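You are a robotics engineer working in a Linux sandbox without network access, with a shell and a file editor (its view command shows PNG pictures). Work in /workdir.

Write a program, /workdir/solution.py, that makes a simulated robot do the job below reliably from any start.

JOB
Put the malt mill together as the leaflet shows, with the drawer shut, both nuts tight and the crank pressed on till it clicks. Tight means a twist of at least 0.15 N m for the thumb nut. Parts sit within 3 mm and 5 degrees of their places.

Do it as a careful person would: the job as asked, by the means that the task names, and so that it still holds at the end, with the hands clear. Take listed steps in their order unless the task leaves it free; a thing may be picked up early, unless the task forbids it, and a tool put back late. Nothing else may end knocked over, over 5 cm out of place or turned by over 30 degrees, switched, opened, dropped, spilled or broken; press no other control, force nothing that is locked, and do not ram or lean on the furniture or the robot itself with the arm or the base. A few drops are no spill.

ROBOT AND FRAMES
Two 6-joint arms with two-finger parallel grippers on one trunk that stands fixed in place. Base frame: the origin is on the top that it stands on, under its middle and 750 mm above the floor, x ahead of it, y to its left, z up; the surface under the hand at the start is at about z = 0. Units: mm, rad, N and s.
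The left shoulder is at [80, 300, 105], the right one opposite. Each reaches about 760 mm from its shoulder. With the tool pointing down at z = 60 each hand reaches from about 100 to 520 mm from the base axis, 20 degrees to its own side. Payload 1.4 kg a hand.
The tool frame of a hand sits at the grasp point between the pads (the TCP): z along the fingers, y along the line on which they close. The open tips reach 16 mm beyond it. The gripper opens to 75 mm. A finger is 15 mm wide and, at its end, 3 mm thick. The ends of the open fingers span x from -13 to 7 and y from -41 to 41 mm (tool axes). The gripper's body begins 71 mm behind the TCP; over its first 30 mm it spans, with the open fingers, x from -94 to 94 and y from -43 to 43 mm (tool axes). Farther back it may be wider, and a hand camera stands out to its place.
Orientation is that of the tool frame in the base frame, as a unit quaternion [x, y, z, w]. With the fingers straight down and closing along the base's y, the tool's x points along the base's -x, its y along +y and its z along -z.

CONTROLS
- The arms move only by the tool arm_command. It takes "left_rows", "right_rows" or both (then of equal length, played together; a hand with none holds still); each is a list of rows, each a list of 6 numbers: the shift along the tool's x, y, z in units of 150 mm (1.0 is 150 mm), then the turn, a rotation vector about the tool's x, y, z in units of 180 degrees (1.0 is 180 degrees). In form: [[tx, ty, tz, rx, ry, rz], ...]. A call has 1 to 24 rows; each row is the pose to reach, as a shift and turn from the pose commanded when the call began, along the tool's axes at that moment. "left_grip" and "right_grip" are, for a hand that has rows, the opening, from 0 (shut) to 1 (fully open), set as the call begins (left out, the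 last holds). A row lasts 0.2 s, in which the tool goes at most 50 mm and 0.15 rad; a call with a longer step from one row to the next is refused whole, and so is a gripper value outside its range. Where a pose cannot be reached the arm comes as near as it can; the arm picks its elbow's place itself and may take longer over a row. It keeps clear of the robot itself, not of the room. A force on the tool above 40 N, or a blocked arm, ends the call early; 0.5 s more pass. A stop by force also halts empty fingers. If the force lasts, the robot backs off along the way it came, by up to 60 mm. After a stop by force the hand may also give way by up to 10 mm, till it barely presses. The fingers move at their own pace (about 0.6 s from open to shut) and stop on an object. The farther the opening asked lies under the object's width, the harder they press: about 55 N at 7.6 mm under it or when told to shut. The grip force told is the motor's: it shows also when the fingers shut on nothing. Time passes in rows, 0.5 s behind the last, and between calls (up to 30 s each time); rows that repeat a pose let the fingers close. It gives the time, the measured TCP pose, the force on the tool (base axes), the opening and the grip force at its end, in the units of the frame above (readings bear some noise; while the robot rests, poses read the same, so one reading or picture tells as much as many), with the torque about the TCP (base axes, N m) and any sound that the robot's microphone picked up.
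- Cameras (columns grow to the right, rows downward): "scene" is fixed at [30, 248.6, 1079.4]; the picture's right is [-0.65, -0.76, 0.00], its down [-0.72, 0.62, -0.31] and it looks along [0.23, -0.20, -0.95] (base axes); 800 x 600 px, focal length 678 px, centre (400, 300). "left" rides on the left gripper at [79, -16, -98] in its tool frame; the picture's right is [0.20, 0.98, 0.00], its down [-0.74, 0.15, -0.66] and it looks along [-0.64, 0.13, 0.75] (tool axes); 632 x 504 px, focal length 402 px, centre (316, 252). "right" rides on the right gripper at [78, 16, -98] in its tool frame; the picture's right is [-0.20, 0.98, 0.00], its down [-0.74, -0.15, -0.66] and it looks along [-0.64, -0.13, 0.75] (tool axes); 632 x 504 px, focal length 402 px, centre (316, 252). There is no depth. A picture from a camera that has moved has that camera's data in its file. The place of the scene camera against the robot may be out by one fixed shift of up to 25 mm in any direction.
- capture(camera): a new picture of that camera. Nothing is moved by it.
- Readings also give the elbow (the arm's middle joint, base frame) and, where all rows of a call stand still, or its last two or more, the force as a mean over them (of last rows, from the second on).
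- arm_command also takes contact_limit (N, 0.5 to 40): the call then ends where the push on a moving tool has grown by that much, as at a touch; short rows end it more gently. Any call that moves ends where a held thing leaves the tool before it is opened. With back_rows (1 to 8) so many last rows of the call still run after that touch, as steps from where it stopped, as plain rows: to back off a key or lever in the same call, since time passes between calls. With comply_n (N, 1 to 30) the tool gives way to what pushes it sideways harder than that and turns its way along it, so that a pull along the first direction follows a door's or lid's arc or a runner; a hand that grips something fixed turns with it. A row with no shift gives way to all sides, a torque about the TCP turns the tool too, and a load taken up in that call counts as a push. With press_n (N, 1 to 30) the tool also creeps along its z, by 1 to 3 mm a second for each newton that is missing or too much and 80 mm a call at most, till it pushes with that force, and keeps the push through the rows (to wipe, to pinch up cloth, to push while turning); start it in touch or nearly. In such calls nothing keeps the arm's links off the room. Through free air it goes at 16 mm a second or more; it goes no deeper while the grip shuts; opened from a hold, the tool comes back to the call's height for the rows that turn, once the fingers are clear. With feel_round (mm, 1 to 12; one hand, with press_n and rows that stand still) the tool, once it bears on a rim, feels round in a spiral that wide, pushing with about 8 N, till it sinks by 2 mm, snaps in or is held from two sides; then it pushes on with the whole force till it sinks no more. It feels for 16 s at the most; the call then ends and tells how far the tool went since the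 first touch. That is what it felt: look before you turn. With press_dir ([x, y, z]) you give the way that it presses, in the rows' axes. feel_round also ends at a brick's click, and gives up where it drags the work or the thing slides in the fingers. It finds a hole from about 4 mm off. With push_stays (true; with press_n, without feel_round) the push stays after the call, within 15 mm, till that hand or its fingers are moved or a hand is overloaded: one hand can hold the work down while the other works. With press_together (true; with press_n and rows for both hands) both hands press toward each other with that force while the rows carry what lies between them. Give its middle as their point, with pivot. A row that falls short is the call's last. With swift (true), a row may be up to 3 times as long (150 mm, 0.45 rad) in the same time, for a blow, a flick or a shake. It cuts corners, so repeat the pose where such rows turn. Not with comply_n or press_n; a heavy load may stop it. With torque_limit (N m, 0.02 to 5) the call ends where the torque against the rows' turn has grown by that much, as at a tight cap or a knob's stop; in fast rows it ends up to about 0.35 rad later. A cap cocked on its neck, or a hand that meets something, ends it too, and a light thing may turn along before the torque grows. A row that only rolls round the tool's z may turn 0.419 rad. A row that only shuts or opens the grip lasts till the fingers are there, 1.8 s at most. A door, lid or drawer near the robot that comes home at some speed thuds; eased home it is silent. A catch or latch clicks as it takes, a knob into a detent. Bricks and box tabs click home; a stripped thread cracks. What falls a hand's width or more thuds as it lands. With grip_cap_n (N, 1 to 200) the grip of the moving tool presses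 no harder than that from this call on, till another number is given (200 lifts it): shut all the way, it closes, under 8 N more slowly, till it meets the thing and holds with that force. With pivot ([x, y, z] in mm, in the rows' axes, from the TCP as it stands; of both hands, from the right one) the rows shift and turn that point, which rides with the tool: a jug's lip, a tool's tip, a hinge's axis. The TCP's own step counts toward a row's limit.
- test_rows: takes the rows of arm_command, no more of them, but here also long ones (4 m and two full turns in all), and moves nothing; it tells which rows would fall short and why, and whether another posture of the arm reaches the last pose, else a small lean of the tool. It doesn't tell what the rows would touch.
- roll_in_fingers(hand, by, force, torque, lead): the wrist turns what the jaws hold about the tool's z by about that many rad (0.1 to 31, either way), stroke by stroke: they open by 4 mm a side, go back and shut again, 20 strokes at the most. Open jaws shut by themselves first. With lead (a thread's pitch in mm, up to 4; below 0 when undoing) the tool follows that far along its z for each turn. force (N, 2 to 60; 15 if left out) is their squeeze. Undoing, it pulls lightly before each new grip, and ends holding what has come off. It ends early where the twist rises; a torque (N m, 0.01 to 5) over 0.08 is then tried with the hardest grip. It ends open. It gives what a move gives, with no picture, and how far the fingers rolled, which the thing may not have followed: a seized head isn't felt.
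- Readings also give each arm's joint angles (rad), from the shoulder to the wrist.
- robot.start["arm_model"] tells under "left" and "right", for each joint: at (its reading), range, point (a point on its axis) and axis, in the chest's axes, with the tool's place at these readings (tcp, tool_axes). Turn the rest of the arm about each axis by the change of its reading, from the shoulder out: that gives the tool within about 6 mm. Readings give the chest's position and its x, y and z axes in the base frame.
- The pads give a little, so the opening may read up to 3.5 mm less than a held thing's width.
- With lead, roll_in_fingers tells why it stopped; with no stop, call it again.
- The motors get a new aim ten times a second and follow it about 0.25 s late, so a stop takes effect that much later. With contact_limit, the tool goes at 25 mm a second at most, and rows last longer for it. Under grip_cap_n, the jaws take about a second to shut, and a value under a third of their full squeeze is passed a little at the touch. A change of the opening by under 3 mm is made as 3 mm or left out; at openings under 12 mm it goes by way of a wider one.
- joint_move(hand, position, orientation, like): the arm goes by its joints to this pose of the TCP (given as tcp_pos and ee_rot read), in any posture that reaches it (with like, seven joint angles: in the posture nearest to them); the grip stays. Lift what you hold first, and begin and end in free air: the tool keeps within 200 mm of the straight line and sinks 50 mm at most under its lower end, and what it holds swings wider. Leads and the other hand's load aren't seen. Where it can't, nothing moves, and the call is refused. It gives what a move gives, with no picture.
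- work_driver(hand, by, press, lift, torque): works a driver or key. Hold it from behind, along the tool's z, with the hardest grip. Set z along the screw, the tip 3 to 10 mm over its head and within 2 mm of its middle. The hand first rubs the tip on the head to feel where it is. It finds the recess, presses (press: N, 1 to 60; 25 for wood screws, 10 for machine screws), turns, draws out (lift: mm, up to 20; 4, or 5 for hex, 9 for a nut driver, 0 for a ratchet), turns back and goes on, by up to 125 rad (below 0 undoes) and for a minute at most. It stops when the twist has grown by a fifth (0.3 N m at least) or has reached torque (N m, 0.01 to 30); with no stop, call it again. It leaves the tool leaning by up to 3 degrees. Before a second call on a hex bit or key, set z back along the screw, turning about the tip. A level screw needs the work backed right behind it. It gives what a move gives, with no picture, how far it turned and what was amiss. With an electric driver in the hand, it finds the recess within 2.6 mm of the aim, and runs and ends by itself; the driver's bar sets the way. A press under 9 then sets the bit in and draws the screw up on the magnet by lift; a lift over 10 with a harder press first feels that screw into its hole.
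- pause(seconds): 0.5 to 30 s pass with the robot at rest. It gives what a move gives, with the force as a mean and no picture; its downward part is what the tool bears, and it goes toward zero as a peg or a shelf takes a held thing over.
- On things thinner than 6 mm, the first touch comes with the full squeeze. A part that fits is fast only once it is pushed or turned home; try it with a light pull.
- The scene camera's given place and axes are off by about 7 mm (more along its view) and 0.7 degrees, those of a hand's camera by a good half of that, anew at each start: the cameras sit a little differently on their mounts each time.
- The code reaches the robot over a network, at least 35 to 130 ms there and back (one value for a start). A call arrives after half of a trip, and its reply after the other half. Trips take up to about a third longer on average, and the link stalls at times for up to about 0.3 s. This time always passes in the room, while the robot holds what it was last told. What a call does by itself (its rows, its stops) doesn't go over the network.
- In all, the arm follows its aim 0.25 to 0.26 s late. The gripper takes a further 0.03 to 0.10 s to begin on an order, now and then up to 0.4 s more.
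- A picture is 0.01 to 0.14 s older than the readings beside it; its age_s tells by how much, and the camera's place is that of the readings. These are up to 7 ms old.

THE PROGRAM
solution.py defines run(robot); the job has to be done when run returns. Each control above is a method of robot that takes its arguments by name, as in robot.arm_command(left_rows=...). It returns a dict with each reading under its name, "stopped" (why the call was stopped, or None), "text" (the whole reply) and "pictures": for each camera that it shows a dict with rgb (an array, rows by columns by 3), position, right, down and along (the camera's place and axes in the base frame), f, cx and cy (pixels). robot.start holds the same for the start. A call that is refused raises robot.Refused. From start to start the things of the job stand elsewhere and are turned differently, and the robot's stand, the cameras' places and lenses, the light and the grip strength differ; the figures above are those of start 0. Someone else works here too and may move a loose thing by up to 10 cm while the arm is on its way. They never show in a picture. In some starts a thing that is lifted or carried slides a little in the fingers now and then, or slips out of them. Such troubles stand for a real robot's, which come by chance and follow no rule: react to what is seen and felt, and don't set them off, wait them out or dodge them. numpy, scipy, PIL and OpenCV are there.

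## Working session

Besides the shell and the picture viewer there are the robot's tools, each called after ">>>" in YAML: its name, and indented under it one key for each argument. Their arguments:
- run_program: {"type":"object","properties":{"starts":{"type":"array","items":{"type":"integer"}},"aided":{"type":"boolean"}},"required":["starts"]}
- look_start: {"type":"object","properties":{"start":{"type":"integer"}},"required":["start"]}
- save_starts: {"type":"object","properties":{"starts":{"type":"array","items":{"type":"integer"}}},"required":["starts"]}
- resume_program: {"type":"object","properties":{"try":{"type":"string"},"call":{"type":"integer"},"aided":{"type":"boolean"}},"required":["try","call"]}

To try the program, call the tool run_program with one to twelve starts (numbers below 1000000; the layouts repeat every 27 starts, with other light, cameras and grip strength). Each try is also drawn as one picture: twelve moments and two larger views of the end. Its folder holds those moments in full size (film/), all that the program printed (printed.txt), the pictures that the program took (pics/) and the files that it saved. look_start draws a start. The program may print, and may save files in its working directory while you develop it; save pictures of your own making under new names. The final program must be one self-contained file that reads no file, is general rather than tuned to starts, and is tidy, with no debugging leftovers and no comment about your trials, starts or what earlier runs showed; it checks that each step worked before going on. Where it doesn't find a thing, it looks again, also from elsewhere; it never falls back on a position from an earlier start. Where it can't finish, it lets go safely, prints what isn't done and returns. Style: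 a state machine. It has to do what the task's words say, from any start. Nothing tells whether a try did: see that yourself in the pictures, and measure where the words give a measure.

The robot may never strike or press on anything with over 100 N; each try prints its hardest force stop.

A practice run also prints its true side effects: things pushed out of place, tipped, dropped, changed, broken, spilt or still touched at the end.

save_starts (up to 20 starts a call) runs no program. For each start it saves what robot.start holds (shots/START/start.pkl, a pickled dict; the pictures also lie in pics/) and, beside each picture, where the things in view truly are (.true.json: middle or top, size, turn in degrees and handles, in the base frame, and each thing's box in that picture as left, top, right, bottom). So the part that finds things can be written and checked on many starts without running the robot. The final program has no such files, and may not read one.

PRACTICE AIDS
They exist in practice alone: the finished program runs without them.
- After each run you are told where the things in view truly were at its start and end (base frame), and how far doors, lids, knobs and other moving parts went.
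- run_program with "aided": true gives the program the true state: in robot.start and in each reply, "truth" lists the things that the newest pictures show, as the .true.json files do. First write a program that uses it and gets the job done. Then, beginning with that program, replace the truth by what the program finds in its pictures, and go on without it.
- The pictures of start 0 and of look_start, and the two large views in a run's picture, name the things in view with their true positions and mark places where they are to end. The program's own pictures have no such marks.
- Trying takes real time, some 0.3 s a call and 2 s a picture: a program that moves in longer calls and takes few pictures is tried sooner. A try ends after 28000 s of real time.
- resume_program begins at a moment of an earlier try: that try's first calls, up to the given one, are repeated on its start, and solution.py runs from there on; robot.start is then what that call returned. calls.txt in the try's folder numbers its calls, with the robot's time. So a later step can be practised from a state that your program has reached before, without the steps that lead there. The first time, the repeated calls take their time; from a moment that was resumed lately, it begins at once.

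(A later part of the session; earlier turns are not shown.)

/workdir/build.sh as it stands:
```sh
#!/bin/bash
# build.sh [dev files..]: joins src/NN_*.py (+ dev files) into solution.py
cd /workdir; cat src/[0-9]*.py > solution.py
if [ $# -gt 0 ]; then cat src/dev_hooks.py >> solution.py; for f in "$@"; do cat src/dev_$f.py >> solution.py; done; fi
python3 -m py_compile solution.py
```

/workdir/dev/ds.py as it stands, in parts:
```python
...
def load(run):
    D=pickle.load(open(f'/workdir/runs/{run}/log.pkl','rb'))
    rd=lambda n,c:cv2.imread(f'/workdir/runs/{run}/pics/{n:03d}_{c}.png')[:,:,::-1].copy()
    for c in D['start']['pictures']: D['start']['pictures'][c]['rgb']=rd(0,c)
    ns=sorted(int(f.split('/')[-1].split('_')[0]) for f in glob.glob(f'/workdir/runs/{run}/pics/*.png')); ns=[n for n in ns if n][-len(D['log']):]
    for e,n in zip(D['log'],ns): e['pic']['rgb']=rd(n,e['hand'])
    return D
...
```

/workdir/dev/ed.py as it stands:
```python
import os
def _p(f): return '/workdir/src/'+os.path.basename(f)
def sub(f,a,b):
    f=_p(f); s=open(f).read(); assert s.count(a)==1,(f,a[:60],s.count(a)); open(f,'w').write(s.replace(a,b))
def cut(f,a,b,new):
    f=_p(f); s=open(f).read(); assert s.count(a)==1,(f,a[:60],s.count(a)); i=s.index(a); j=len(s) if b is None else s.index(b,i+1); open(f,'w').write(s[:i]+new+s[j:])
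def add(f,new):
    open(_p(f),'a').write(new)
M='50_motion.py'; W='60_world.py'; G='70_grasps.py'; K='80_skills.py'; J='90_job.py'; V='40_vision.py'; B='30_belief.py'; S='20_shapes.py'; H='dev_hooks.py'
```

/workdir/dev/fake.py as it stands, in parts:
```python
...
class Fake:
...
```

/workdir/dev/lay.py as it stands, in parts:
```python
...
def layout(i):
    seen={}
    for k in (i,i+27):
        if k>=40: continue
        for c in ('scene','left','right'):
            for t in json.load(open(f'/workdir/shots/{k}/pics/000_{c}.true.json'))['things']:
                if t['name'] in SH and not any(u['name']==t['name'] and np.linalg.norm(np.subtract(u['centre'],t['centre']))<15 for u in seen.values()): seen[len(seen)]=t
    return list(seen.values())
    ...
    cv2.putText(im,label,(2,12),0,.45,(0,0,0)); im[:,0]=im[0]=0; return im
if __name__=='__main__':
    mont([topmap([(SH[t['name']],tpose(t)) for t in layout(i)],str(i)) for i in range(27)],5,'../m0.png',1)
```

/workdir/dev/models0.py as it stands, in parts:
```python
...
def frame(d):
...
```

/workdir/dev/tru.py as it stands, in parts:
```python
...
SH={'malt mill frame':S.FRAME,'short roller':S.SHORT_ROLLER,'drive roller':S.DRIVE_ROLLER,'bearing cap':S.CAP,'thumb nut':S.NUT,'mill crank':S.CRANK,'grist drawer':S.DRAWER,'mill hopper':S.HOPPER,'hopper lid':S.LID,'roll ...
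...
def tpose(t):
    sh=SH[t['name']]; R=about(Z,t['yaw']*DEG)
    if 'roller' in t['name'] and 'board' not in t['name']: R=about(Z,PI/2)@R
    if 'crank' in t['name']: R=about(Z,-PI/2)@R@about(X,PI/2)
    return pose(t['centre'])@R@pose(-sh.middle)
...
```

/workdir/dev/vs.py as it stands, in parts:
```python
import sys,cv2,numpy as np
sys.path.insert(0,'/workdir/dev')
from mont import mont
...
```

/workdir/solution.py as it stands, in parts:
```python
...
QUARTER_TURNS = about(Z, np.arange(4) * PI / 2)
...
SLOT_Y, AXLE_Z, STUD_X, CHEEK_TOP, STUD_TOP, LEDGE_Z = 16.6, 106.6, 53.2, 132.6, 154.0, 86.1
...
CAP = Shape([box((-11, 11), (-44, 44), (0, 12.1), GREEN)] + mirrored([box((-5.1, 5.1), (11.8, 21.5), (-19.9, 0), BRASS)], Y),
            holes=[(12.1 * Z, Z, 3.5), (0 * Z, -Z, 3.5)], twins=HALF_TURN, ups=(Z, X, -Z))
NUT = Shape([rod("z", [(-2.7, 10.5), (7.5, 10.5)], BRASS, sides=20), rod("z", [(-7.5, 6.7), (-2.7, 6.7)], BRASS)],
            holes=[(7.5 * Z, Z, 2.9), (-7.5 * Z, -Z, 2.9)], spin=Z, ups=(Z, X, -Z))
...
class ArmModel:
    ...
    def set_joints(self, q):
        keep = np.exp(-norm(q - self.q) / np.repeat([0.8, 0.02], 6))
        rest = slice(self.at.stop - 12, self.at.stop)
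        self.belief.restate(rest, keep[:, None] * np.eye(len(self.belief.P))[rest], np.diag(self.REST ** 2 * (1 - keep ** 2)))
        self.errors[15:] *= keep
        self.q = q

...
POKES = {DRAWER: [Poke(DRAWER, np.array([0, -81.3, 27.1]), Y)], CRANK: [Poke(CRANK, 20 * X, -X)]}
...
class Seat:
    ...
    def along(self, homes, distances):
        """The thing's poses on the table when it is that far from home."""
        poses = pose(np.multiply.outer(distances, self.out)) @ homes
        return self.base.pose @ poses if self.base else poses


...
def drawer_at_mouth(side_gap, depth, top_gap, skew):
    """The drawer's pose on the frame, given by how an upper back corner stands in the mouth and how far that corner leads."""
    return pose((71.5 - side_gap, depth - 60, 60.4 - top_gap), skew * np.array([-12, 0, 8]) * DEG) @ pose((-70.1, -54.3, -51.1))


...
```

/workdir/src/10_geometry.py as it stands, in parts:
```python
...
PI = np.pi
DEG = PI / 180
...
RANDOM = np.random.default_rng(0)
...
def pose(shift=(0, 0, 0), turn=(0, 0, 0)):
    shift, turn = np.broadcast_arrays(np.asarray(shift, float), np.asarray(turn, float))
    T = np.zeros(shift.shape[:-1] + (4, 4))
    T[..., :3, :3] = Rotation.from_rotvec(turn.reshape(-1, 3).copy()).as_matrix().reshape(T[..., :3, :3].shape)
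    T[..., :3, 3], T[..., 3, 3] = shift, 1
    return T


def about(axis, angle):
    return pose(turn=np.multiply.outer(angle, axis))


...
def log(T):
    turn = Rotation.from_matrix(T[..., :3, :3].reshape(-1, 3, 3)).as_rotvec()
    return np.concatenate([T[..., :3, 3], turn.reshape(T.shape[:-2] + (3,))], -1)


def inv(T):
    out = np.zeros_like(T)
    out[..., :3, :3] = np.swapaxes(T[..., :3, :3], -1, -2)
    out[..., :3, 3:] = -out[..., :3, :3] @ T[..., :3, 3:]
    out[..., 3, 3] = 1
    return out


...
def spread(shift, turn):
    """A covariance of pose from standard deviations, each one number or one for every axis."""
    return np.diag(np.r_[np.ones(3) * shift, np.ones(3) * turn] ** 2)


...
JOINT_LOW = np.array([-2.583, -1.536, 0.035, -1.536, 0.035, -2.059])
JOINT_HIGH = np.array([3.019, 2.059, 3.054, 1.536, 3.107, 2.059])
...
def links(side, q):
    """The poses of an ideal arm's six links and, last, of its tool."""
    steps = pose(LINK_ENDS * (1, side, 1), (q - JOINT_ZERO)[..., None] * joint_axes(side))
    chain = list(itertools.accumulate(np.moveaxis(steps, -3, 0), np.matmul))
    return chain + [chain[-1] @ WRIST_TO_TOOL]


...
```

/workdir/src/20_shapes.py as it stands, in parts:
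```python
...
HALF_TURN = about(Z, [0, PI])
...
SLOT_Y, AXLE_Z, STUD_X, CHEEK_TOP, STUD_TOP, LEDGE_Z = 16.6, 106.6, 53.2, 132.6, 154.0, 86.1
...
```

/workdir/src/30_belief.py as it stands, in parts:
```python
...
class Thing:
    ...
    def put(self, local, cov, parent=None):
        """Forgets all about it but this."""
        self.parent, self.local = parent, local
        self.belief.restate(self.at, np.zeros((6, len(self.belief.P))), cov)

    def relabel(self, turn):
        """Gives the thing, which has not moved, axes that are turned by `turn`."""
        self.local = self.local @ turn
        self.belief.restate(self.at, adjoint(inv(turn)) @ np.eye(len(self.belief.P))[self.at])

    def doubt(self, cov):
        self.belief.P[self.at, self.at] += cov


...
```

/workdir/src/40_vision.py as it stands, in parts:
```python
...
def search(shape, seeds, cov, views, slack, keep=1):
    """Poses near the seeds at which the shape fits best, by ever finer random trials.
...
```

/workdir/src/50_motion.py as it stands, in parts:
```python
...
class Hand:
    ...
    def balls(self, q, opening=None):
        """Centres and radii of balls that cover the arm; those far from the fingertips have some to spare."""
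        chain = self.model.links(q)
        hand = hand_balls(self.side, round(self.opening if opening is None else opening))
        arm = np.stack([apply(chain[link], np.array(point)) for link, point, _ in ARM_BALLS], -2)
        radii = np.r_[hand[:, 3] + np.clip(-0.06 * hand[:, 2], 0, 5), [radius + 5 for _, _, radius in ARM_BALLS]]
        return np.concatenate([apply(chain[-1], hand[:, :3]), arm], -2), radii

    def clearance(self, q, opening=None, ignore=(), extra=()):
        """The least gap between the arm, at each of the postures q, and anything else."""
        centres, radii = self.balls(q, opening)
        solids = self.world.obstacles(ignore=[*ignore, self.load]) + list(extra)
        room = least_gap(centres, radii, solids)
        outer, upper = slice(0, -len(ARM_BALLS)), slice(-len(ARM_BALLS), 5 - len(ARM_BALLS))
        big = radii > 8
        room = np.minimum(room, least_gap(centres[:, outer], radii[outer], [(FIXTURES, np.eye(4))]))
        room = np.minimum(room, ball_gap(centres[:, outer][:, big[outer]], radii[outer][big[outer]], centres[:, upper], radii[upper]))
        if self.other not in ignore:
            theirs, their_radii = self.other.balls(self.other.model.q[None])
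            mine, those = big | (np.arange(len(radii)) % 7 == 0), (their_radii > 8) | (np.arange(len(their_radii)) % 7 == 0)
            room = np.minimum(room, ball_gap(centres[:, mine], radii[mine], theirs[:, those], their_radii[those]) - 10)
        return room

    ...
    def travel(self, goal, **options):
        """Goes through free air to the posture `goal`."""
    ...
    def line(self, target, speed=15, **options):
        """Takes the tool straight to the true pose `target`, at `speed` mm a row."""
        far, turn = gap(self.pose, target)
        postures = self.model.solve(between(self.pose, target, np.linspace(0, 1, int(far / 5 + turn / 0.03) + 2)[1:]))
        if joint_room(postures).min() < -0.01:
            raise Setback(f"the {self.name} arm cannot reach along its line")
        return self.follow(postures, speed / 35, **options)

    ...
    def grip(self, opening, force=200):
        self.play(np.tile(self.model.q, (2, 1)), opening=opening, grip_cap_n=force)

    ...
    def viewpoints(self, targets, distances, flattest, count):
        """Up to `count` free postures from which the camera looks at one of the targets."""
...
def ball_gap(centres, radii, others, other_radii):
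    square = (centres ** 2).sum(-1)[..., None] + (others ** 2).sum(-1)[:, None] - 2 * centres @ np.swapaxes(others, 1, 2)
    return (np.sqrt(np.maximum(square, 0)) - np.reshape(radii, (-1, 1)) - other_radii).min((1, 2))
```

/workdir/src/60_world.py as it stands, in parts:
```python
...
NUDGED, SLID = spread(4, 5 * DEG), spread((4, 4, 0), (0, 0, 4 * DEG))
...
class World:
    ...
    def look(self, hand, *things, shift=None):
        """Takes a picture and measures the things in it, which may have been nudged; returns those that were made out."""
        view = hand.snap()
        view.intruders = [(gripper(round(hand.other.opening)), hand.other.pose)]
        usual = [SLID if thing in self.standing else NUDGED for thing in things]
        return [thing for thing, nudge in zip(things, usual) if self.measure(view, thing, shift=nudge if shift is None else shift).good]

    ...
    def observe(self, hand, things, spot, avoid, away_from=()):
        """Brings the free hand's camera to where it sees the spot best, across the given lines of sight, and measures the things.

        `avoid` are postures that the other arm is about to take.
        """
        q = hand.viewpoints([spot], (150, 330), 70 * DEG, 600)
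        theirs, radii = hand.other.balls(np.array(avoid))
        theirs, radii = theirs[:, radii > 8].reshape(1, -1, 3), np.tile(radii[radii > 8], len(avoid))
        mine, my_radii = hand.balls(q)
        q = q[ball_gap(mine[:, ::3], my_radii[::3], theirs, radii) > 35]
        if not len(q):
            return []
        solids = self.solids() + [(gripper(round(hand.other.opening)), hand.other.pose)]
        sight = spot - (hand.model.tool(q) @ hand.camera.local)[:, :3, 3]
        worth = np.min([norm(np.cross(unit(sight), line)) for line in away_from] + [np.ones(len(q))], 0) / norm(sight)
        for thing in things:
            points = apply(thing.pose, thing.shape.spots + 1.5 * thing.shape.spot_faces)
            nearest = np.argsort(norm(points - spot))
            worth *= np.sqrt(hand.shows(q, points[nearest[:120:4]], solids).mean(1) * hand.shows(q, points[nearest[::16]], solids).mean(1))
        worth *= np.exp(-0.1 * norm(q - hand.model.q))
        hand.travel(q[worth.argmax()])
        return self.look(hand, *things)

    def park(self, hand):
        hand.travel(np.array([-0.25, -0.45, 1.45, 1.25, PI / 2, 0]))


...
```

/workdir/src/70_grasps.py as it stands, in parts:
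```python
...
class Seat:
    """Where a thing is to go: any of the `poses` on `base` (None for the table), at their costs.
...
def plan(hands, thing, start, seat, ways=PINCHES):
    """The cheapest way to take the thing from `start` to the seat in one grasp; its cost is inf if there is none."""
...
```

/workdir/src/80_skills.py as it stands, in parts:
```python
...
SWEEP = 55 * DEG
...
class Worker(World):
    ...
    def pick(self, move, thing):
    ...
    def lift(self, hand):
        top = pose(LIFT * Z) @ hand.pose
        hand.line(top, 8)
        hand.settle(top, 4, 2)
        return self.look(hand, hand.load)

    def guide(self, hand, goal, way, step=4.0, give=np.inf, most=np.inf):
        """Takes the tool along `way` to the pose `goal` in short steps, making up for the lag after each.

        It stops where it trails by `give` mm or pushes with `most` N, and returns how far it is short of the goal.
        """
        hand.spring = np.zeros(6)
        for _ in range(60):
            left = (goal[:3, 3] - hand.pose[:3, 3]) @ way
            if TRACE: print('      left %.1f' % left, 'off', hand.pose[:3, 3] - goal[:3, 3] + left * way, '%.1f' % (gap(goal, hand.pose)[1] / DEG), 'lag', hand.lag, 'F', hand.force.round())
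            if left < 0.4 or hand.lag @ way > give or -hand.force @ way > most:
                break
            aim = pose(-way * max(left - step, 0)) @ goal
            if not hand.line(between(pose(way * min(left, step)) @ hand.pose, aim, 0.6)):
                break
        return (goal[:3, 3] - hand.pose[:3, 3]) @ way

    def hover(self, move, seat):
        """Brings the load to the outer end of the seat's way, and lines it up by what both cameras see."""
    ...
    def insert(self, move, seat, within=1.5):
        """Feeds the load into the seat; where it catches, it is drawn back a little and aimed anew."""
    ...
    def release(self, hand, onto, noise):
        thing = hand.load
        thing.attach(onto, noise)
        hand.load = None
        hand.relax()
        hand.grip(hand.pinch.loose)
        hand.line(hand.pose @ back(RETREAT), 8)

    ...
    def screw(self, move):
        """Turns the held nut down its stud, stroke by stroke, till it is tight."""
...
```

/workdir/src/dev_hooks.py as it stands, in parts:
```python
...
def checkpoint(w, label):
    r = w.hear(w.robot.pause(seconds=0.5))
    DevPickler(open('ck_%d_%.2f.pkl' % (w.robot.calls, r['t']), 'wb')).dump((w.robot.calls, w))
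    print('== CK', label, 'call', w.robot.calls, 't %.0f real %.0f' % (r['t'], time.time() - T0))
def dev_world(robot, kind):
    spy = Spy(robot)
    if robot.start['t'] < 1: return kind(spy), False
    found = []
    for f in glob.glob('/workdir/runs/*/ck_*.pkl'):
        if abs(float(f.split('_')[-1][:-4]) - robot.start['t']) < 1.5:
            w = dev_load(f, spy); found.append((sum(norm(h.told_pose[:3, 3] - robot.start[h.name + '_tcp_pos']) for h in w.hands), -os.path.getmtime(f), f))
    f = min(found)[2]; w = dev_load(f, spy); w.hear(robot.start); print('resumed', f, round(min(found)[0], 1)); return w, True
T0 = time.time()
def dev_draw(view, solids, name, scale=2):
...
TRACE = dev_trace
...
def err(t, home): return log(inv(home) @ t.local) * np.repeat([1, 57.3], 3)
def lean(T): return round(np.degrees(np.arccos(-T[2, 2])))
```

>>> resume_program:
  try: "026_start0"
  call: 89
  aided: true

```text
start 0: the program crashed; ended at 266 s after 59 calls; force stops 0; side effects: malt idler is still touched; picture: runs/031_start0/film.png
truly, at the start (base frame, mm): malt mill frame middle [344.0, 25.0, 77.0], turned 21.0 degrees; short roller middle [265.0, -267.0, 30.0], turned -90.0 degrees; drive roller middle [288.0, -332.0, 30.0], turned -90.0 degrees; bearing cap middle [440.0, -200.0, 28.0], turned -90.0 degrees; bearing cap middle [440.0, -255.0, 28.0], turned -90.0 degrees; mill hopper middle [404.0, 217.0, 80.0], turned -94.0 degrees; hopper lid middle [450.0, 407.0, 36.0], turned -103.0 degrees; grist drawer middle [244.0, 274.0, 36.0], turned -94.0 degrees; thumb nut middle [395.0, -145.0, 9.0], turned 5.0 degrees; thumb nut middle [333.0, -191.0, 16.0], turned -26.0 degrees; mill crank middle [442.0, -344.0, 19.0], turned 0.0 degrees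; roller board middle [350.0, -275.0, 20.0], turned -90.0 degrees; hopper board middle [329.0, 298.0, 9.0], turned -94.0 degrees; malt mill leaflet middle [639.0, 73.0, 133.0], turned -94.0 degrees
truly, at the end (base frame, mm): malt mill frame middle [203.0, 29.0, 77.0], turned 68.0 degrees; short roller middle [186.0, 37.0, 152.0], turned -21.0 degrees; drive roller middle [226.0, 45.0, 108.0], turned -22.0 degrees; bearing cap middle [440.0, -200.0, 28.0], turned -90.0 degrees; bearing cap middle [440.0, -255.0, 28.0], turned -90.0 degrees; mill hopper middle [404.0, 217.0, 80.0], turned -94.0 degrees; hopper lid middle [450.0, 407.0, 36.0], turned -103.0 degrees; grist drawer middle [244.0, 274.0, 36.0], turned -94.0 degrees; thumb nut middle [395.0, -145.0, 9.0], turned 5.0 degrees; thumb nut middle [333.0, -191.0, 16.0], turned -26.0 degrees; mill crank middle [441.0, -344.0, 19.0], turned 0.0 degrees; hopper board middle [329.0, 298.0, 9.0], turned -94.0 degrees; roller board middle [350.0, -275.0, 20.0], turned -90.0 degrees
8717 right [-2.8  0.  10.6] 0.0
    see 95 r drive roller q 0.49 a 235 slack 4.0 [-1.5  1.8  1.1 -0.  -0.2 -0.2] 
   gripped drive roller 31.0 31.8
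      left 46.1 off [ 0.2 -0.4  0. ] 0.1 lag [0. 0. 0.] F [-1. -3. -8.]
      left 41.1 off [-0.4 -1.4  0. ] 0.5 lag [0.5 1.2 0.9] F [ 0.  2. -4.]
      left 36.4 off [-0.5 -0.   0. ] 0.2 lag [0.8 0.6 1.6] F [ 2.  3. -4.]
      left 34.2 off [ 0.4  0.1 -0. ] 0.1 lag [ 0.2  0.5 -0.2] F [ 1.  2. -4.]
      left 30.7 off [ 1.1  0.4 -0. ] 0.1 lag [-0.7  0.1 -0.7] F [ 1.  1. -4.]
      left 25.0 off [ 0.1  0.  -0. ] 0.2 lag [-0.4  0.1  1. ] F [ 0.  3. -4.]
      left 21.3 off [-0.7 -0.2  0. ] 0.3 lag [0.3 0.3 0.6] F [ 1.  3. -4.]
      left 16.9 off [-0.1 -0.3  0. ] 0.3 lag [0.2 0.4 1. ] F [ 1.  2. -4.]
      left 12.2 off [-1.   0.4  0. ] 0.2 lag [ 1.1 -0.1  1.7] F [ 1.  2. -4.]
      left 8.1 off [ 0.1 -0.9  0. ] 0.1 lag [0.6 0.9 1.9] F [ 1.  5. -4.]
      left 5.0 off [-0.7  0.3  0. ] 0.2 lag [1.4 0.2 1. ] F [ 1.  3. -5.]
      left 0.8 off [-0.7 -0.   0. ] 0.2 lag [1.7 0.3 1.2] F [ 0.  2. -4.]
      left 0.4 off [-0.5  0.1  0. ] 0.2 lag [1.9 0.2 0.8] F [-1. -2. -5.]
[-0.7  0.3  0.4  0.   0.3 -0. ]
short roller 2.402235715889177 right [-2.8  0.  10.6] 11.0
   gripped short roller 31.0 31.8
  ! 147 None {'left hand out of reach, approached as far as the arm can': 'row 13 (row 13: the arm would meet the other arm; short by 4.0 mm and 0.035 rad)'}
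  ! 148 None {'left hand out of reach, approached as far as the arm can': 'row 1 (row 1: the arm would meet the other arm; short by 3.0 mm and 0.035 rad)'}
Traceback (most recent call last):
  File "solution.py", line 1800, in run
    w.hover(m, seat); w.insert(m, seat)
    ~~~~~~~^^^^^^^^^
  File "solution.py", line 1627, in hover
    self.observe(hand.other, [seat.base, thing], spot, hand.model.solve(tool(np.array([move.short, seat.length + 10]))), [sight])
    ~~~~~~~~~~~~^^^^^^^^^^^^^^^^^^^^^^^^^^^^^^^^^^^^^^^^^^^^^^^^^^^^^^^^^^^^^^^^^^^^^^^^^^^^^^^^^^^^^^^^^^^^^^^^^^^^^^^^^^^^^^^^^
  File "solution.py", line 1359, in observe
    hand.travel(q[worth.argmax()])
    ~~~~~~~~~~~^^^^^^^^^^^^^^^^^^^
  File "solution.py", line 1016, in travel
    raise Setback(f"the {self.name} arm was held up on its way")
<run_path>.Setback: the left arm was held up on its way
```

```bash
cd /workdir; cat > src/dev_b.py <<'E'
def run(robot):
    w, resumed = dev_world(robot, Worker); f = w.frame
    L, R = w.hands; R.grip(40); R.line(pose(50 * Z) @ R.pose, 6); out = []; first = 1
    for rep in range(5):
        a, b = (L, R) if rep % 2 == 0 else (R, L)
        w.park(a)
        qs = b.viewpoints([np.array([250, 0, 100.])], (150, 250), 60 * DEG, 20); b.travel(qs[0])
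        n = 0
        while n < 40:
            q = RANDOM.uniform(JOINT_LOW + .1, JOINT_HIGH - .1); q[0] = RANDOM.uniform(0, 1.6)
            Q = np.linspace(a.model.q, q, 25)[1:]; T = links(a.side, Q)[-1]
            def g(Q):
                m, r = a.balls(Q); t, s = b.balls(b.model.q[None]); return ball_gap(m, r, t, s)
            G = g(Q)
            if G.min() > 10 or T[:, 2, 3].min() < 30: continue
            k0 = np.argmax(G < 130); k1 = np.argmax(G <= 10)
            Q = np.vstack([np.linspace(a.model.q, Q[k0], 6)[1:], np.linspace(Q[k0], Q[k1], 20)[1:]]); G = g(Q)
            rows = log(inv(links(a.side, a.model.q)[-1]) @ links(a.side, Q)[-1]) / np.repeat([150, PI], 3)
            try: r = w.robot.test_rows(**{a.name + '_rows': rows.tolist()})
            except robot.Refused as e: print(e); continue
            if first: print(r['text'][:700], list(r)); first = 0
            out.append((a.side, Q, b.model.q, G, r['text'])); n += 1
    pickle.dump(out, open('self.pkl', 'wb'))
E
./build.sh b
```

```text
(no output)
```

>>> resume_program:
  try: "026_start0"
  call: 89

```text
start 0: the program crashed; ended at 208 s after 45 calls; force stops 0; side effects: none; picture: runs/032_start0/film.png
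truly, at the start (base frame, mm): malt mill frame middle [344.0, 25.0, 77.0], turned 21.0 degrees; short roller middle [265.0, -267.0, 30.0], turned -90.0 degrees; drive roller middle [288.0, -332.0, 30.0], turned -90.0 degrees; bearing cap middle [440.0, -200.0, 28.0], turned -90.0 degrees; bearing cap middle [440.0, -255.0, 28.0], turned -90.0 degrees; mill hopper middle [404.0, 217.0, 80.0], turned -94.0 degrees; hopper lid middle [450.0, 407.0, 36.0], turned -103.0 degrees; grist drawer middle [244.0, 274.0, 36.0], turned -94.0 degrees; thumb nut middle [395.0, -145.0, 9.0], turned 5.0 degrees; thumb nut middle [333.0, -191.0, 16.0], turned -26.0 degrees; mill crank middle [442.0, -344.0, 19.0], turned 0.0 degrees; roller board middle [350.0, -275.0, 20.0], turned -90.0 degrees; hopper board middle [329.0, 298.0, 9.0], turned -94.0 degrees; malt mill leaflet middle [639.0, 73.0, 133.0], turned -94.0 degrees
truly, at the end (base frame, mm): malt mill frame middle [203.0, 29.0, 77.0], turned 68.0 degrees; short roller middle [265.0, -267.0, 30.0], turned -90.0 degrees; drive roller middle [288.0, -332.0, 30.0], turned -90.0 degrees; bearing cap middle [440.0, -200.0, 28.0], turned -90.0 degrees; bearing cap middle [440.0, -255.0, 28.0], turned -90.0 degrees; mill hopper middle [404.0, 217.0, 80.0], turned -94.0 degrees; hopper lid middle [450.0, 407.0, 36.0], turned -103.0 degrees; grist drawer middle [244.0, 274.0, 36.0], turned -94.0 degrees; thumb nut middle [395.0, -145.0, 9.0], turned 5.0 degrees; thumb nut middle [333.0, -191.0, 16.0], turned -26.0 degrees; mill crank middle [442.0, -344.0, 19.0], turned 0.0 degrees; hopper board middle [329.0, 298.0, 9.0], turned -94.0 degrees; roller board middle [350.0, -275.0, 20.0], turned -90.0 degrees
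resumed /workdir/runs/026_start0/ck_89_174.60.pkl 0.4
every row is in reach ['stopped', 'text', 'every row is in reach', 'pictures']
Traceback (most recent call last):
  File "solution.py", line 1792, in run
    qs = b.viewpoints([np.array([250, 0, 100.])], (150, 250), 60 * DEG, 20); b.travel(qs[0])
                                                                                      ~~^^^
IndexError: index 0 is out of bounds for axis 0 with size 0
```

```bash
cd /workdir; sed -i 's/(150, 250), 60 \* DEG, 20)/(150, 300), 60 * DEG, 400)/' src/dev_b.py; ./build.sh b
```

```text
(no output)
```

>>> resume_program:
  try: "026_start0"
  call: 89

```text
start 0: the program ran to its end; ended at 311 s after 214 calls; force stops 0; side effects: none; picture: runs/033_start0/film.png
truly, at the start (base frame, mm): malt mill frame middle [344.0, 25.0, 77.0], turned 21.0 degrees; short roller middle [265.0, -267.0, 30.0], turned -90.0 degrees; drive roller middle [288.0, -332.0, 30.0], turned -90.0 degrees; bearing cap middle [440.0, -200.0, 28.0], turned -90.0 degrees; bearing cap middle [440.0, -255.0, 28.0], turned -90.0 degrees; mill hopper middle [404.0, 217.0, 80.0], turned -94.0 degrees; hopper lid middle [450.0, 407.0, 36.0], turned -103.0 degrees; grist drawer middle [244.0, 274.0, 36.0], turned -94.0 degrees; thumb nut middle [395.0, -145.0, 9.0], turned 5.0 degrees; thumb nut middle [333.0, -191.0, 16.0], turned -26.0 degrees; mill crank middle [442.0, -344.0, 19.0], turned 0.0 degrees; roller board middle [350.0, -275.0, 20.0], turned -90.0 degrees; hopper board middle [329.0, 298.0, 9.0], turned -94.0 degrees; malt mill leaflet middle [639.0, 73.0, 133.0], turned -94.0 degrees
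truly, at the end (base frame, mm): malt mill frame middle [203.0, 29.0, 77.0], turned 68.0 degrees; short roller middle [265.0, -267.0, 30.0], turned -90.0 degrees; drive roller middle [288.0, -332.0, 30.0], turned -90.0 degrees; bearing cap middle [440.0, -200.0, 28.0], turned -90.0 degrees; bearing cap middle [440.0, -255.0, 28.0], turned -90.0 degrees; mill hopper middle [404.0, 217.0, 80.0], turned -94.0 degrees; hopper lid middle [450.0, 407.0, 36.0], turned -103.0 degrees; grist drawer middle [244.0, 274.0, 36.0], turned -94.0 degrees; thumb nut middle [395.0, -145.0, 9.0], turned 5.0 degrees; thumb nut middle [333.0, -191.0, 16.0], turned -26.0 degrees; roller board middle [350.0, -275.0, 20.0], turned -90.0 degrees; hopper board middle [329.0, 298.0, 9.0], turned -94.0 degrees; malt mill leaflet middle [639.0, 73.0, 133.0], turned -94.0 degrees
resumed /workdir/runs/026_start0/ck_89_174.60.pkl 0.4
every row is in reach ['stopped', 'text', 'every row is in reach', 'pictures']
```

```bash
cd /workdir; python3 - <<'E'
import pickle,re,numpy as np
D=pickle.load(open('runs/033_start0/self.pkl','rb'))
print([d[4][:200] for d in D if 'other' in d[4]][:2])
o=[]
for s,Q,q,G,t in D:
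    m=re.search(r'row (\d+): the arm would meet the other',t)
    o.append(round(G[int(m[1])-1]) if m else -99 if 'every' in t else -50)
print(np.array(o).reshape(-1,40))
E
```

```text
['left hand would fall short: row 23, 24 (row 23: the arm would meet the other arm; short by 11.0 mm and 0.017 rad; no clear posture reaches the last pose from here)', 'left hand would fall short: row 22, 23, 24 (row 22: the arm would meet the other arm; short by 6.0 mm and 0.017 rad; no clear posture reaches the last pose from here; it does with the tool turned by [']
[[-99   9   8 -99   6 -20 -99 -99 -99 -99 -99   1 -99 -99 -99 -99 -99  -7
  -99  15  16   2 -99   0 -99 -99 -99 -99 -99  10 -99 -99 -99 -99 -99 -99
  -99 -99   0 -99]
 [-99 -99 -99   2 -99  23  18 -99  26 -99 -99 -99 -99 -99 -99  15 -99 -99
  -99   6 -99 -19 -99  13 -99 -99 -99  18 -99 -99 -99 -99 -99   6 -99  13
  -99 -99 -99  15]
 [-50 -99   9   0 -99 -99 -99 -99 -99 -99 -99 -99 -99 -99 -99 -99 -99 -99
  -99  -6 -99 -99  12 -99  -2 -99   9   3  23 -99 -99 -99 -99  18 -99 -99
  -99 -99 -99 -99]
 [-99 -99  11 -99 -99 -99 -99   5   5 -99 -16   0 -99 -99 -11 -99 -99 -99
  -99 -99 -99 -99 -99 -99 -13 -99 -99  -7 -99 -16 -99 -11 -99 -99   6 -99
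  -99 -99 -99 -99]
 [  5 -99 -99  -5 -99  27 -99   1  11  27 -99 -99 -99 -99 -99 -99 -99 -99
  -99   8 -99 -99 -99 -99  13 -99 -99   2  -6 -99 -99   9  -3  10 -99 -99
  -99 -99 -99  -4]]
```

```bash
cd /workdir; cat > /tmp/e1.py <<'E'
import sys; sys.path.insert(0,'/workdir/dev')
from ed import *
sub(M,"their_radii[those]) - 10)","their_radii[those]) - 25)")
sub(W,"theirs, radii) > 35]","theirs, radii) > 50]")
E
python3 /tmp/e1.py; ./build.sh a
```

```text
(no output)
```

>>> resume_program:
  try: "026_start0"
  call: 89
  aided: true

```text
start 0: the program crashed; ended at 268 s after 70 calls; force stops 0; side effects: none; picture: runs/034_start0/film.png
truly, at the start (base frame, mm): malt mill frame middle [344.0, 25.0, 77.0], turned 21.0 degrees; short roller middle [265.0, -267.0, 30.0], turned -90.0 degrees; drive roller middle [288.0, -332.0, 30.0], turned -90.0 degrees; bearing cap middle [440.0, -200.0, 28.0], turned -90.0 degrees; bearing cap middle [440.0, -255.0, 28.0], turned -90.0 degrees; mill hopper middle [404.0, 217.0, 80.0], turned -94.0 degrees; hopper lid middle [450.0, 407.0, 36.0], turned -103.0 degrees; grist drawer middle [244.0, 274.0, 36.0], turned -94.0 degrees; thumb nut middle [395.0, -145.0, 9.0], turned 5.0 degrees; thumb nut middle [333.0, -191.0, 16.0], turned -26.0 degrees; mill crank middle [442.0, -344.0, 19.0], turned 0.0 degrees; roller board middle [350.0, -275.0, 20.0], turned -90.0 degrees; hopper board middle [329.0, 298.0, 9.0], turned -94.0 degrees; malt mill leaflet middle [639.0, 73.0, 133.0], turned -94.0 degrees
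truly, at the end (base frame, mm): malt mill frame middle [203.0, 29.0, 77.0], turned 68.0 degrees; short roller middle [188.0, 35.0, 108.0], turned -22.0 degrees; drive roller middle [227.0, 44.0, 108.0], turned -22.0 degrees; bearing cap middle [440.0, -200.0, 28.0], turned -90.0 degrees; bearing cap middle [440.0, -255.0, 28.0], turned -90.0 degrees; mill hopper middle [404.0, 217.0, 80.0], turned -94.0 degrees; hopper lid middle [450.0, 407.0, 36.0], turned -103.0 degrees; grist drawer middle [244.0, 274.0, 36.0], turned -94.0 degrees; thumb nut middle [395.0, -145.0, 9.0], turned 5.0 degrees; thumb nut middle [333.0, -191.0, 16.0], turned -26.0 degrees; mill crank middle [442.0, -344.0, 19.0], turned 0.0 degrees; hopper board middle [329.0, 298.0, 9.0], turned -94.0 degrees; roller board middle [350.0, -275.0, 20.0], turned -90.0 degrees
0. ] 0.2 lag [0. 0. 0.] F [-1.  1. -5.]
      left 42.3 off [ 0.9 -0.7  0. ] 0.2 lag [-1.   0.5  0.3] F [ 2.  4. -3.]
      left 38.8 off [-0.4 -0.6  0. ] 0.3 lag [-0.3  0.8 -0.2] F [ 2.  2. -4.]
      left 35.0 off [ 0.2 -0.3  0. ] 0.3 lag [-0.6  0.8 -0.3] F [ 1.  3. -4.]
      left 31.7 off [ 1.4 -0.6  0. ] 0.3 lag [-1.9  1.3 -1. ] F [-0.  2. -4.]
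      left 27.8 off [ 0.9  0.4 -0. ] 0.2 lag [-2.2  0.5 -1.1] F [ 0.  3. -4.]
      left 23.0 off [ 0.1 -0.1  0. ] 0.2 lag [-2.   0.7 -0.4] F [ 1.  4. -4.]
      left 19.7 off [-0.4  0.4 -0. ] 0.2 lag [-1.6  0.2 -1.1] F [ 1.  2. -4.]
      left 16.1 off [-0.4  0.5 -0. ] 0.1 lag [-1.4 -0.1 -1.4] F [ 0.  2. -3.]
      left 12.3 off [ 0.1 -0.6  0. ] 0.1 lag [-1.7  0.6 -1.6] F [ 0.  1. -4.]
      left 7.6 off [-0.2 -0.3  0. ] 0.1 lag [-1.4  0.6 -0.9] F [ 1.  2. -4.]
      left 3.8 off [ 0.2 -0.2  0. ] 0.1 lag [-1.7  0.5 -1.2] F [ 0.  0. -6.]
      left 0.4 off [ 0.1 -0.2  0. ] 0.2 lag [-1.8  0.6 -1.6] F [2. 5. 1.]
[-0.7 -0.1  0.3  0.   0.2 -0. ]
short roller 2.368584190024605 right [-2.8  0.  10.6] 11.0
   gripped short roller 31.0 31.8
      left 35.6 off [ 0.3 -0.4  0. ] 0.3 lag [0. 0. 0.] F [ 1.  3. -4.]
      left 31.8 off [ 0.5 -0.2  0. ] 0.2 lag [-0.3  0.  -0.1] F [-1.  2. -5.]
      left 27.7 off [ 0.5 -0.7  0. ] 0.3 lag [-0.6  0.6 -0. ] F [-1.  3. -5.]
      left 23.2 off [ 0.7 -0.6  0. ] 0.3 lag [-1.1  0.9  0.5] F [-1.  4. -4.]
      left 19.4 off [ 1.1 -0.4  0. ] 0.2 lag [-1.9  1.   0.3] F [-1.  4. -4.]
      left 17.9 off [ 0.7 -0.5  0. ] 0.2 lag [-2.2  1.3 -2.2] F [-1.  4. -1.]
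      left 13.3 off [-0.3 -0.4 -0. ] 0.2 lag [-1.7  1.4 -1.6] F [-0.  3. -4.]
      left 9.7 off [-0.3 -0.4 -0. ] 0.1 lag [-1.5  1.6 -2. ] F [-1.  0. -3.]
      left 5.4 off [-0.2 -0.3 -0. ] 0.1 lag [-1.4  1.7 -1.7] F [-0.  2. -3.]
      left 1.1 off [-0.4 -0.2 -0. ] 0.0 lag [-1.1  1.7 -1.4] F [ 0.  2. -3.]
      left -0.1 off [-0.4  0.  -0. ] 0.0 lag [-0.8  1.6 -1.2] F [ 0. -2. -6.]
[-1.3 -0.4  0.6 -0.   0.   0.4]
Traceback (most recent call last):
  File "solution.py", line 1797, in run
    m = plan(w.hands, t, t.pose, seat); print(t.name, m.cost, m.hand.name, m.grasp[:3, 3], m.short)
                                                              ^^^^^^^^^^^
AttributeError: 'NoneType' object has no attribute 'name'
```

```bash
cd /workdir; cat > src/dev_a.py <<'E'
def level(t): t.relabel(about(X, np.arctan2(-t.pose[2, 1], t.pose[2, 2])))
def run(robot):
    w, resumed = dev_world(robot, Worker); f = w.frame
    if robot.start['t'] < 180:
        h = w.hands[1]; h.grip(40); h.line(pose(50 * Z) @ h.pose, 6); f.doubt(SLID); w.look(h, f)
    spins = about(X, np.arange(-2, 3) * PI / 12)
    jobs = [(w.rollers[0], Seat(f, pose((0, -SLOT_Y, AXLE_Z)) @ spins, (0, 0, 46), [0, 6, 11, 15, 18, 21])),
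            (w.caps[0], Seat(f, pose((-STUD_X, 0, CHEEK_TOP)) @ HALF_TURN, (0, 0, 26), [0, 3, 6]))]
    for t, seat in jobs:
        if t.parent is f: continue
        if t.shape.spin is X: level(t)
        m = plan(w.hands, t, t.pose, seat); print(t.name, m.cost, m.hand.name, m.grasp[:3, 3], m.short)
        w.park(m.hand.other)
        w.pick(m, t); w.lift(m.hand)
        w.hover(m, seat); w.insert(m, seat)
        w.release(m.hand, f, spread(1, .01)); t.put(m.home, spread(.7, .01), f); w.look(m.hand, f, t); print(err(t, m.home))
        checkpoint(w, t.name)
    for t, x in zip(w.nuts[::-1], (-STUD_X, STUD_X)):
        seat = Seat(f, pose((x, 0, 152.2)) @ about(Z, np.arange(24) * PI / 12), (0, 0, 19), [8], detours=about(Z, [-SWEEP, SWEEP]))
        m = plan(w.hands, t, t.pose, seat); print(t.name, m.cost, m.hand.name, m.grasp[:3, 3], lean(t.pose @ m.grasp))
        w.park(m.hand.other)
        w.pick(m, t); w.lift(m.hand)
        w.hover(m, seat); w.insert(m, seat, 3); checkpoint(w, 'nut on'); w.screw(m); break
E
python3 - <<'E'
import sys; sys.path.insert(0,'/workdir/dev')
from ed import *
sub(K,"if TRACE: print('      left %.1f' % left, 'off'","if TRACE and (VERBOSE or left < 0.4 or hand.lag @ way > give): print('      left %.1f' % left, 'off'")
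sub(H,"T0 = time.time()","T0 = time.time(); VERBOSE = False")
E
./build.sh a
```

```text
(no output)
```

>>> resume_program:
  try: "026_start0"
  call: 89
  aided: true

```text
start 0: the program crashed; ended at 228 s after 44 calls; force stops 0; side effects: none; picture: runs/035_start0/film.png
truly, at the start (base frame, mm): malt mill frame middle [344.0, 25.0, 77.0], turned 21.0 degrees; short roller middle [265.0, -267.0, 30.0], turned -90.0 degrees; drive roller middle [288.0, -332.0, 30.0], turned -90.0 degrees; bearing cap middle [440.0, -200.0, 28.0], turned -90.0 degrees; bearing cap middle [440.0, -255.0, 28.0], turned -90.0 degrees; mill hopper middle [404.0, 217.0, 80.0], turned -94.0 degrees; hopper lid middle [450.0, 407.0, 36.0], turned -103.0 degrees; grist drawer middle [244.0, 274.0, 36.0], turned -94.0 degrees; thumb nut middle [395.0, -145.0, 9.0], turned 5.0 degrees; thumb nut middle [333.0, -191.0, 16.0], turned -26.0 degrees; mill crank middle [442.0, -344.0, 19.0], turned 0.0 degrees; roller board middle [350.0, -275.0, 20.0], turned -90.0 degrees; hopper board middle [329.0, 298.0, 9.0], turned -94.0 degrees; malt mill leaflet middle [639.0, 73.0, 133.0], turned -94.0 degrees
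truly, at the end (base frame, mm): malt mill frame middle [203.0, 29.0, 77.0], turned 68.0 degrees; short roller middle [265.0, -267.0, 30.0], turned -90.0 degrees; drive roller middle [227.0, 44.0, 108.0], turned -22.0 degrees; bearing cap middle [440.0, -200.0, 28.0], turned -90.0 degrees; bearing cap middle [440.0, -255.0, 28.0], turned -90.0 degrees; mill hopper middle [404.0, 217.0, 80.0], turned -94.0 degrees; hopper lid middle [450.0, 407.0, 36.0], turned -103.0 degrees; grist drawer middle [244.0, 274.0, 36.0], turned -94.0 degrees; thumb nut middle [395.0, -145.0, 9.0], turned 5.0 degrees; thumb nut middle [333.0, -191.0, 16.0], turned -26.0 degrees; mill crank middle [441.0, -344.0, 19.0], turned 0.0 degrees; hopper board middle [329.0, 298.0, 9.0], turned -94.0 degrees; roller board middle [350.0, -275.0, 20.0], turned -90.0 degrees; malt mill leaflet middle [639.0, 73.0, 133.0], turned -94.0 degrees
resumed /workdir/runs/026_start0/ck_89_174.60.pkl 0.4
    see 92 r frame q 0.61 a 282 slack 7.9 [ 2.5 -2.2  0.1 -0.1 -0.3 -0.4] 
drive roller 1.0118385001888717 right [-2.8  0.  10.6] 0.0
   gripped drive roller 31.0 31.8
      left 0.3 off [-0.8  0.4  0. ] 0.3 lag [ 0.4 -0.3 -1.9] F [-1.  2.  1.]
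[-0.6 -0.2  0.4 -0.   0.2 -0.1]
== CK drive roller call 133 t 228 real 53
Traceback (most recent call last):
  File "solution.py", line 1797, in run
    m = plan(w.hands, t, t.pose, seat); print(t.name, m.cost, m.hand.name, m.grasp[:3, 3], m.short)
                                                              ^^^^^^^^^^^
AttributeError: 'NoneType' object has no attribute 'name'
```

```bash
cd /workdir; ./build.sh; cd dev; cat > pl.py <<'E'
from lay import *
from fake import Fake
from solution import *
import solution
def world(i,kind=None):
    w=(kind or Worker)(Fake(i)); w.explored=True
    for t in layout(i):
        th=[u for u in w.things if u.shape is SH[t['name']] and not u.known]
        if not th: continue
        T=tpose(t)
        if th[0].shape in (CAP,NUT) and t['tilt']>60:
            T=pose(t['centre'])@about(Z,t['yaw']*DEG)@about(Y,-t['tilt']*DEG)@pose(-th[0].shape.middle)
        th[0].put(T,spread(.3,.003))
    for h in w.hands: h.model.set_joints(np.array([-0.25,-0.45,1.45,1.25,PI/2,0]))
    return w
def seats(w):
    f=w.frame; spins=about(X,np.arange(-2,3)*PI/12); home=pose((0,-9.7,8.3)); A=np.arange(-12,12)*PI/12
    return [(w.drawer,Seat(f,home,(0,-122,0),[45,55,65,75],detours=inv(home)@drawer_at_mouth(4,-6,4,1)),pose((0,-9.7,7.4))),
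     (w.rollers[0],Seat(f,pose((0,-SLOT_Y,AXLE_Z))@spins,(0,0,46),[0,6,11,15,18,21]),pose((0,-SLOT_Y,AXLE_Z))),
     (w.rollers[1],Seat(f,pose((0,SLOT_Y,AXLE_Z))@HALF_TURN[:,None]@spins,(0,0,46),[0,6,11,15,18,21]),pose((0,SLOT_Y,AXLE_Z))),
     *[(c,Seat(f,pose((x,0,CHEEK_TOP))@HALF_TURN,(0,0,26),[0,3,6]),pose((x,0,CHEEK_TOP))) for c,x in zip(w.caps,(-STUD_X,STUD_X))],
     *[(c,Seat(f,pose((x,0,152.2))@about(Z,A),(0,0,19),[8],detours=about(Z,[-SWEEP,SWEEP])),pose((x,0,152.2))) for c,x in zip(w.nuts,(-STUD_X,STUD_X))],
     (w.crank,Seat(f,pose((92.3,-SLOT_Y,AXLE_Z))@about(X,A),(20,0,0),[4],abs(A)),pose((92.3,-SLOT_Y,AXLE_Z))),
     (w.hopper,Seat(f,pose((0,0,LEDGE_Z))@HALF_TURN,(0,0,82),[0,5]),pose((0,0,LEDGE_Z))),
     (w.lid,Seat(f,pose((0,0,229.1))@QUARTER_TURNS,(0,0,15)),pose((0,0,229.1)))]
ln=lambda T:np.degrees(np.arccos(np.clip(-T[2,2],-1,1)))
def pokes(w):
    f=w.frame; out=''
    for t,seat in ((w.drawer,Seat(f,pose((0,-9.7,7.4)),(0,-55,0))),(w.crank,Seat(f,pose((92.3,-SLOT_Y,AXLE_Z)),(6,0,0)))):
        m=plan(w.hands,t,seat.along(seat.poses[0],seat.length),seat,POKES); out+=' %s%4.1f'%(m.hand.name[0],m.cost) if m.hand else ' -----'
    return out
if __name__=='__main__':
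  i=int(sys.argv[1]); print('             ',*['%-5s'%n for n in 'draw drive short cap- cap+ nut- nut+ crank hopp lid pdraw pcran'.split()])
  for x,y in eval(sys.argv[2]):
   for yaw in eval(sys.argv[3]):
    w=world(i); t0=time.time()
    w.frame.put(pose((x,y,0),(0,0,yaw*DEG)),0); out=''
    for t,seat,end in seats(w):
        if t.known:
            m=plan(w.hands,t,t.pose,seat)
            out+=' %s%4.1f'%(m.hand.name[0],m.cost) if m.hand and m.cost<99 else ' -----'
            if t is w.crank and m.hand: ca=' (%d)'%np.degrees(log(m.home)[3])
            elif t is w.crank: ca=''
        t.put(end,0,w.frame)
        if t is w.crank: pk=pokes(w)
    print('%3d %4d %4d'%(x,y,yaw),out+pk+ca,'%.0fs'%(time.time()-t0),flush=True)
E
export OMP_NUM_THREADS=1 OPENBLAS_NUM_THREADS=1
python3 pl.py 0 "[(200,0)]" "range(-180,180,20)" > /tmp/a & python3 pl.py 0 "[(290,0)]" "range(-180,180,20)" > /tmp/b; wait; cat /tmp/a /tmp/b
```

```text
              draw  drive short cap-  cap+  nut-  nut+  crank hopp  lid   pdraw pcran
200    0 -180  l 1.4 r 1.7 r 1.6 r 2.0 r 1.9 r 1.8 r 2.7 ----- l 1.5 l 1.4 l 2.1 l 5.5 15s
200    0 -160  l 1.4 ----- r 1.6 r 2.1 r 1.9 r 1.9 r 1.8 r 4.4 l 1.4 l 1.4 l 2.2 r 3.2 (75) 5s
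200    0 -140  l 1.4 ----- r 1.8 r 3.0 r 2.2 r 1.9 r 1.6 r 2.3 l 1.4 l 1.5 l 2.2 r 2.1 (45) 5s
200    0 -120  ----- ----- r 2.0 ----- r 3.7 r 1.9 r 1.5 r 2.4 l 1.5 l 1.4 l 2.3 r 2.0 (59) 5s
200    0 -100  ----- ----- r 2.5 r 4.6 r 2.7 r 1.9 r 1.4 r 2.6 l 2.2 l 1.4 ----- r 2.1 (59) 6s
200    0  -80  ----- ----- r 3.0 r 2.8 r 1.9 r 2.0 r 1.4 r 2.6 r 2.4 l 1.4 ----- r 2.1 (59) 6s
200    0  -60  r 2.4 r 4.3 l 3.1 r 2.8 r 1.8 l 2.9 r 1.4 r 2.7 r 3.1 l 1.4 r 2.5 r 2.3 (75) 7s
200    0  -40  l 2.5 r 1.0 l 2.9 r 2.1 r 1.7 l 3.1 r 1.5 r 2.7 r 3.1 l 1.4 r 2.3 r 2.5 (75) 8s
200    0  -20  l 1.8 r 0.9 l 2.8 r 1.9 r 1.8 l 3.4 r 1.5 r 2.8 l 1.8 l 1.4 r 2.2 r 2.8 (75) 7s
200    0    0  l 2.0 r 0.9 l 2.8 r 1.9 r 1.8 r 3.0 r 1.6 r 3.0 l 1.5 l 1.4 r 2.1 r 3.9 (75) 7s
200    0   20  ----- r 0.9 l 2.8 r 2.0 r 1.9 r 2.1 r 1.7 r 3.3 l 1.4 l 1.4 r 2.0 l 4.4 (75) 6s
200    0   40  ----- r 0.9 r 3.0 r 2.2 r 2.6 r 1.9 r 1.8 r 3.8 l 1.4 l 1.5 r 2.2 l 2.5 (89) 6s
200    0   60  l 1.9 r 0.9 r 2.6 r 3.8 ----- r 1.8 r 1.8 r 5.7 l 1.5 l 1.4 r 2.4 l 2.3 (45) 6s
200    0   80  l 1.7 r 0.9 r 2.6 r 2.7 r 4.6 r 1.7 r 1.7 r 3.0 l 2.2 l 1.4 r 2.9 l 2.1 (45) 6s
200    0  100  l 1.7 r 0.9 r 2.5 r 2.0 r 2.8 r 1.7 r 1.7 r 2.6 r 2.4 l 1.4 r 4.0 l 2.0 (59) 6s
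200    0  120  l 2.1 r 0.9 r 2.2 r 1.9 r 2.7 r 1.7 l 2.6 r 5.4 r 3.1 l 1.4 ----- l 2.0 (89) 6s
200    0  140  l 2.3 r 0.9 r 1.8 r 1.9 r 2.1 r 1.8 l 2.7 ----- r 3.1 l 1.4 ----- l 2.1 6s
200    0  160  l 1.9 r 0.9 r 1.6 r 1.9 r 1.9 r 1.7 l 3.0 ----- l 1.8 l 1.4 l 2.3 l 2.5 6s
              draw  drive short cap-  cap+  nut-  nut+  crank hopp  lid   pdraw pcran
290    0 -180  l 1.9 r 7.2 r 1.6 r 2.2 r 1.9 r 2.1 r 1.5 r 4.4 l 1.6 l 1.5 l 2.3 l 2.4 (45) 14s
290    0 -160  l 1.4 ----- r 1.7 r 2.8 r 2.0 r 2.2 r 1.5 r 2.9 l 1.4 l 1.5 l 2.1 r 2.1 (29) 5s
290    0 -140  l 1.4 ----- r 2.0 ----- r 3.0 r 2.3 r 1.4 r 2.3 l 1.5 l 1.5 l 2.1 r 2.0 (59) 5s
290    0 -120  l 1.4 ----- r 2.5 ----- r 4.3 r 2.4 r 1.5 r 2.5 l 1.5 l 1.5 l 2.1 r 2.0 (59) 6s
290    0 -100  ----- ----- r 3.0 r 3.3 r 2.0 r 2.3 r 1.5 r 2.6 l 1.6 l 1.5 l 3.1 r 2.0 (59) 6s
290    0  -80  l 1.3 ----- r 3.3 r 2.3 r 1.8 r 2.2 r 1.5 r 2.7 l 2.7 l 1.5 r 2.9 r 2.1 (75) 6s
290    0  -60  l 1.7 r 1.4 r 3.3 r 2.1 r 1.8 r 2.0 r 1.6 r 2.7 r 3.1 l 1.5 r 2.1 r 2.3 (75) 7s
290    0  -40  l 1.6 r 1.0 l 3.0 r 2.0 r 1.8 r 2.1 r 1.8 r 2.9 r 3.2 l 1.5 r 2.1 r 2.7 (75) 7s
290    0  -20  l 2.0 r 1.0 l 2.9 r 1.9 r 1.9 r 1.8 r 1.9 r 3.2 l 2.3 l 1.5 r 2.0 r 3.4 (75) 7s
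290    0    0  l 2.1 r 1.0 l 2.9 r 1.9 r 2.1 r 1.7 r 1.9 r 3.4 l 1.6 l 1.5 r 2.0 ----- (89) 6s
290    0   20  ----- r 1.0 l 2.8 r 2.1 r 2.6 r 1.8 r 2.1 r 4.0 l 1.4 l 1.5 r 2.1 ----- (105) 6s
290    0   40  ----- r 1.1 r 2.4 r 3.0 ----- r 1.7 r 2.2 r 7.1 l 1.5 l 1.5 r 2.4 l 3.4 (119) 5s
290    0   60  ----- r 1.0 r 2.0 r 4.3 ----- r 1.8 r 2.3 r 5.8 l 1.5 l 1.5 r 3.0 l 2.9 (45) 5s
290    0   80  ----- r 1.0 r 1.8 r 2.1 r 3.2 r 1.7 r 2.2 r 2.9 l 1.6 l 1.5 ----- l 2.7 (45) 5s
290    0  100  ----- r 1.0 r 1.7 r 2.0 r 2.3 r 1.8 r 2.0 r 3.7 l 2.7 l 1.5 ----- l 2.0 (59) 5s
290    0  120  ----- r 1.0 r 1.6 r 1.9 r 2.1 r 1.8 r 1.8 r 4.5 r 3.1 l 1.5 ----- l 2.0 (59) 5s
290    0  140  ----- r 1.1 r 1.6 r 2.0 r 1.9 r 1.9 r 1.8 r 5.1 r 3.2 l 1.5 ----- l 2.0 (89) 5s
290    0  160  ----- r 1.2 r 1.6 r 2.1 r 1.9 r 2.0 r 1.7 ----- l 2.3 l 1.5 ----- l 2.0 6s
```

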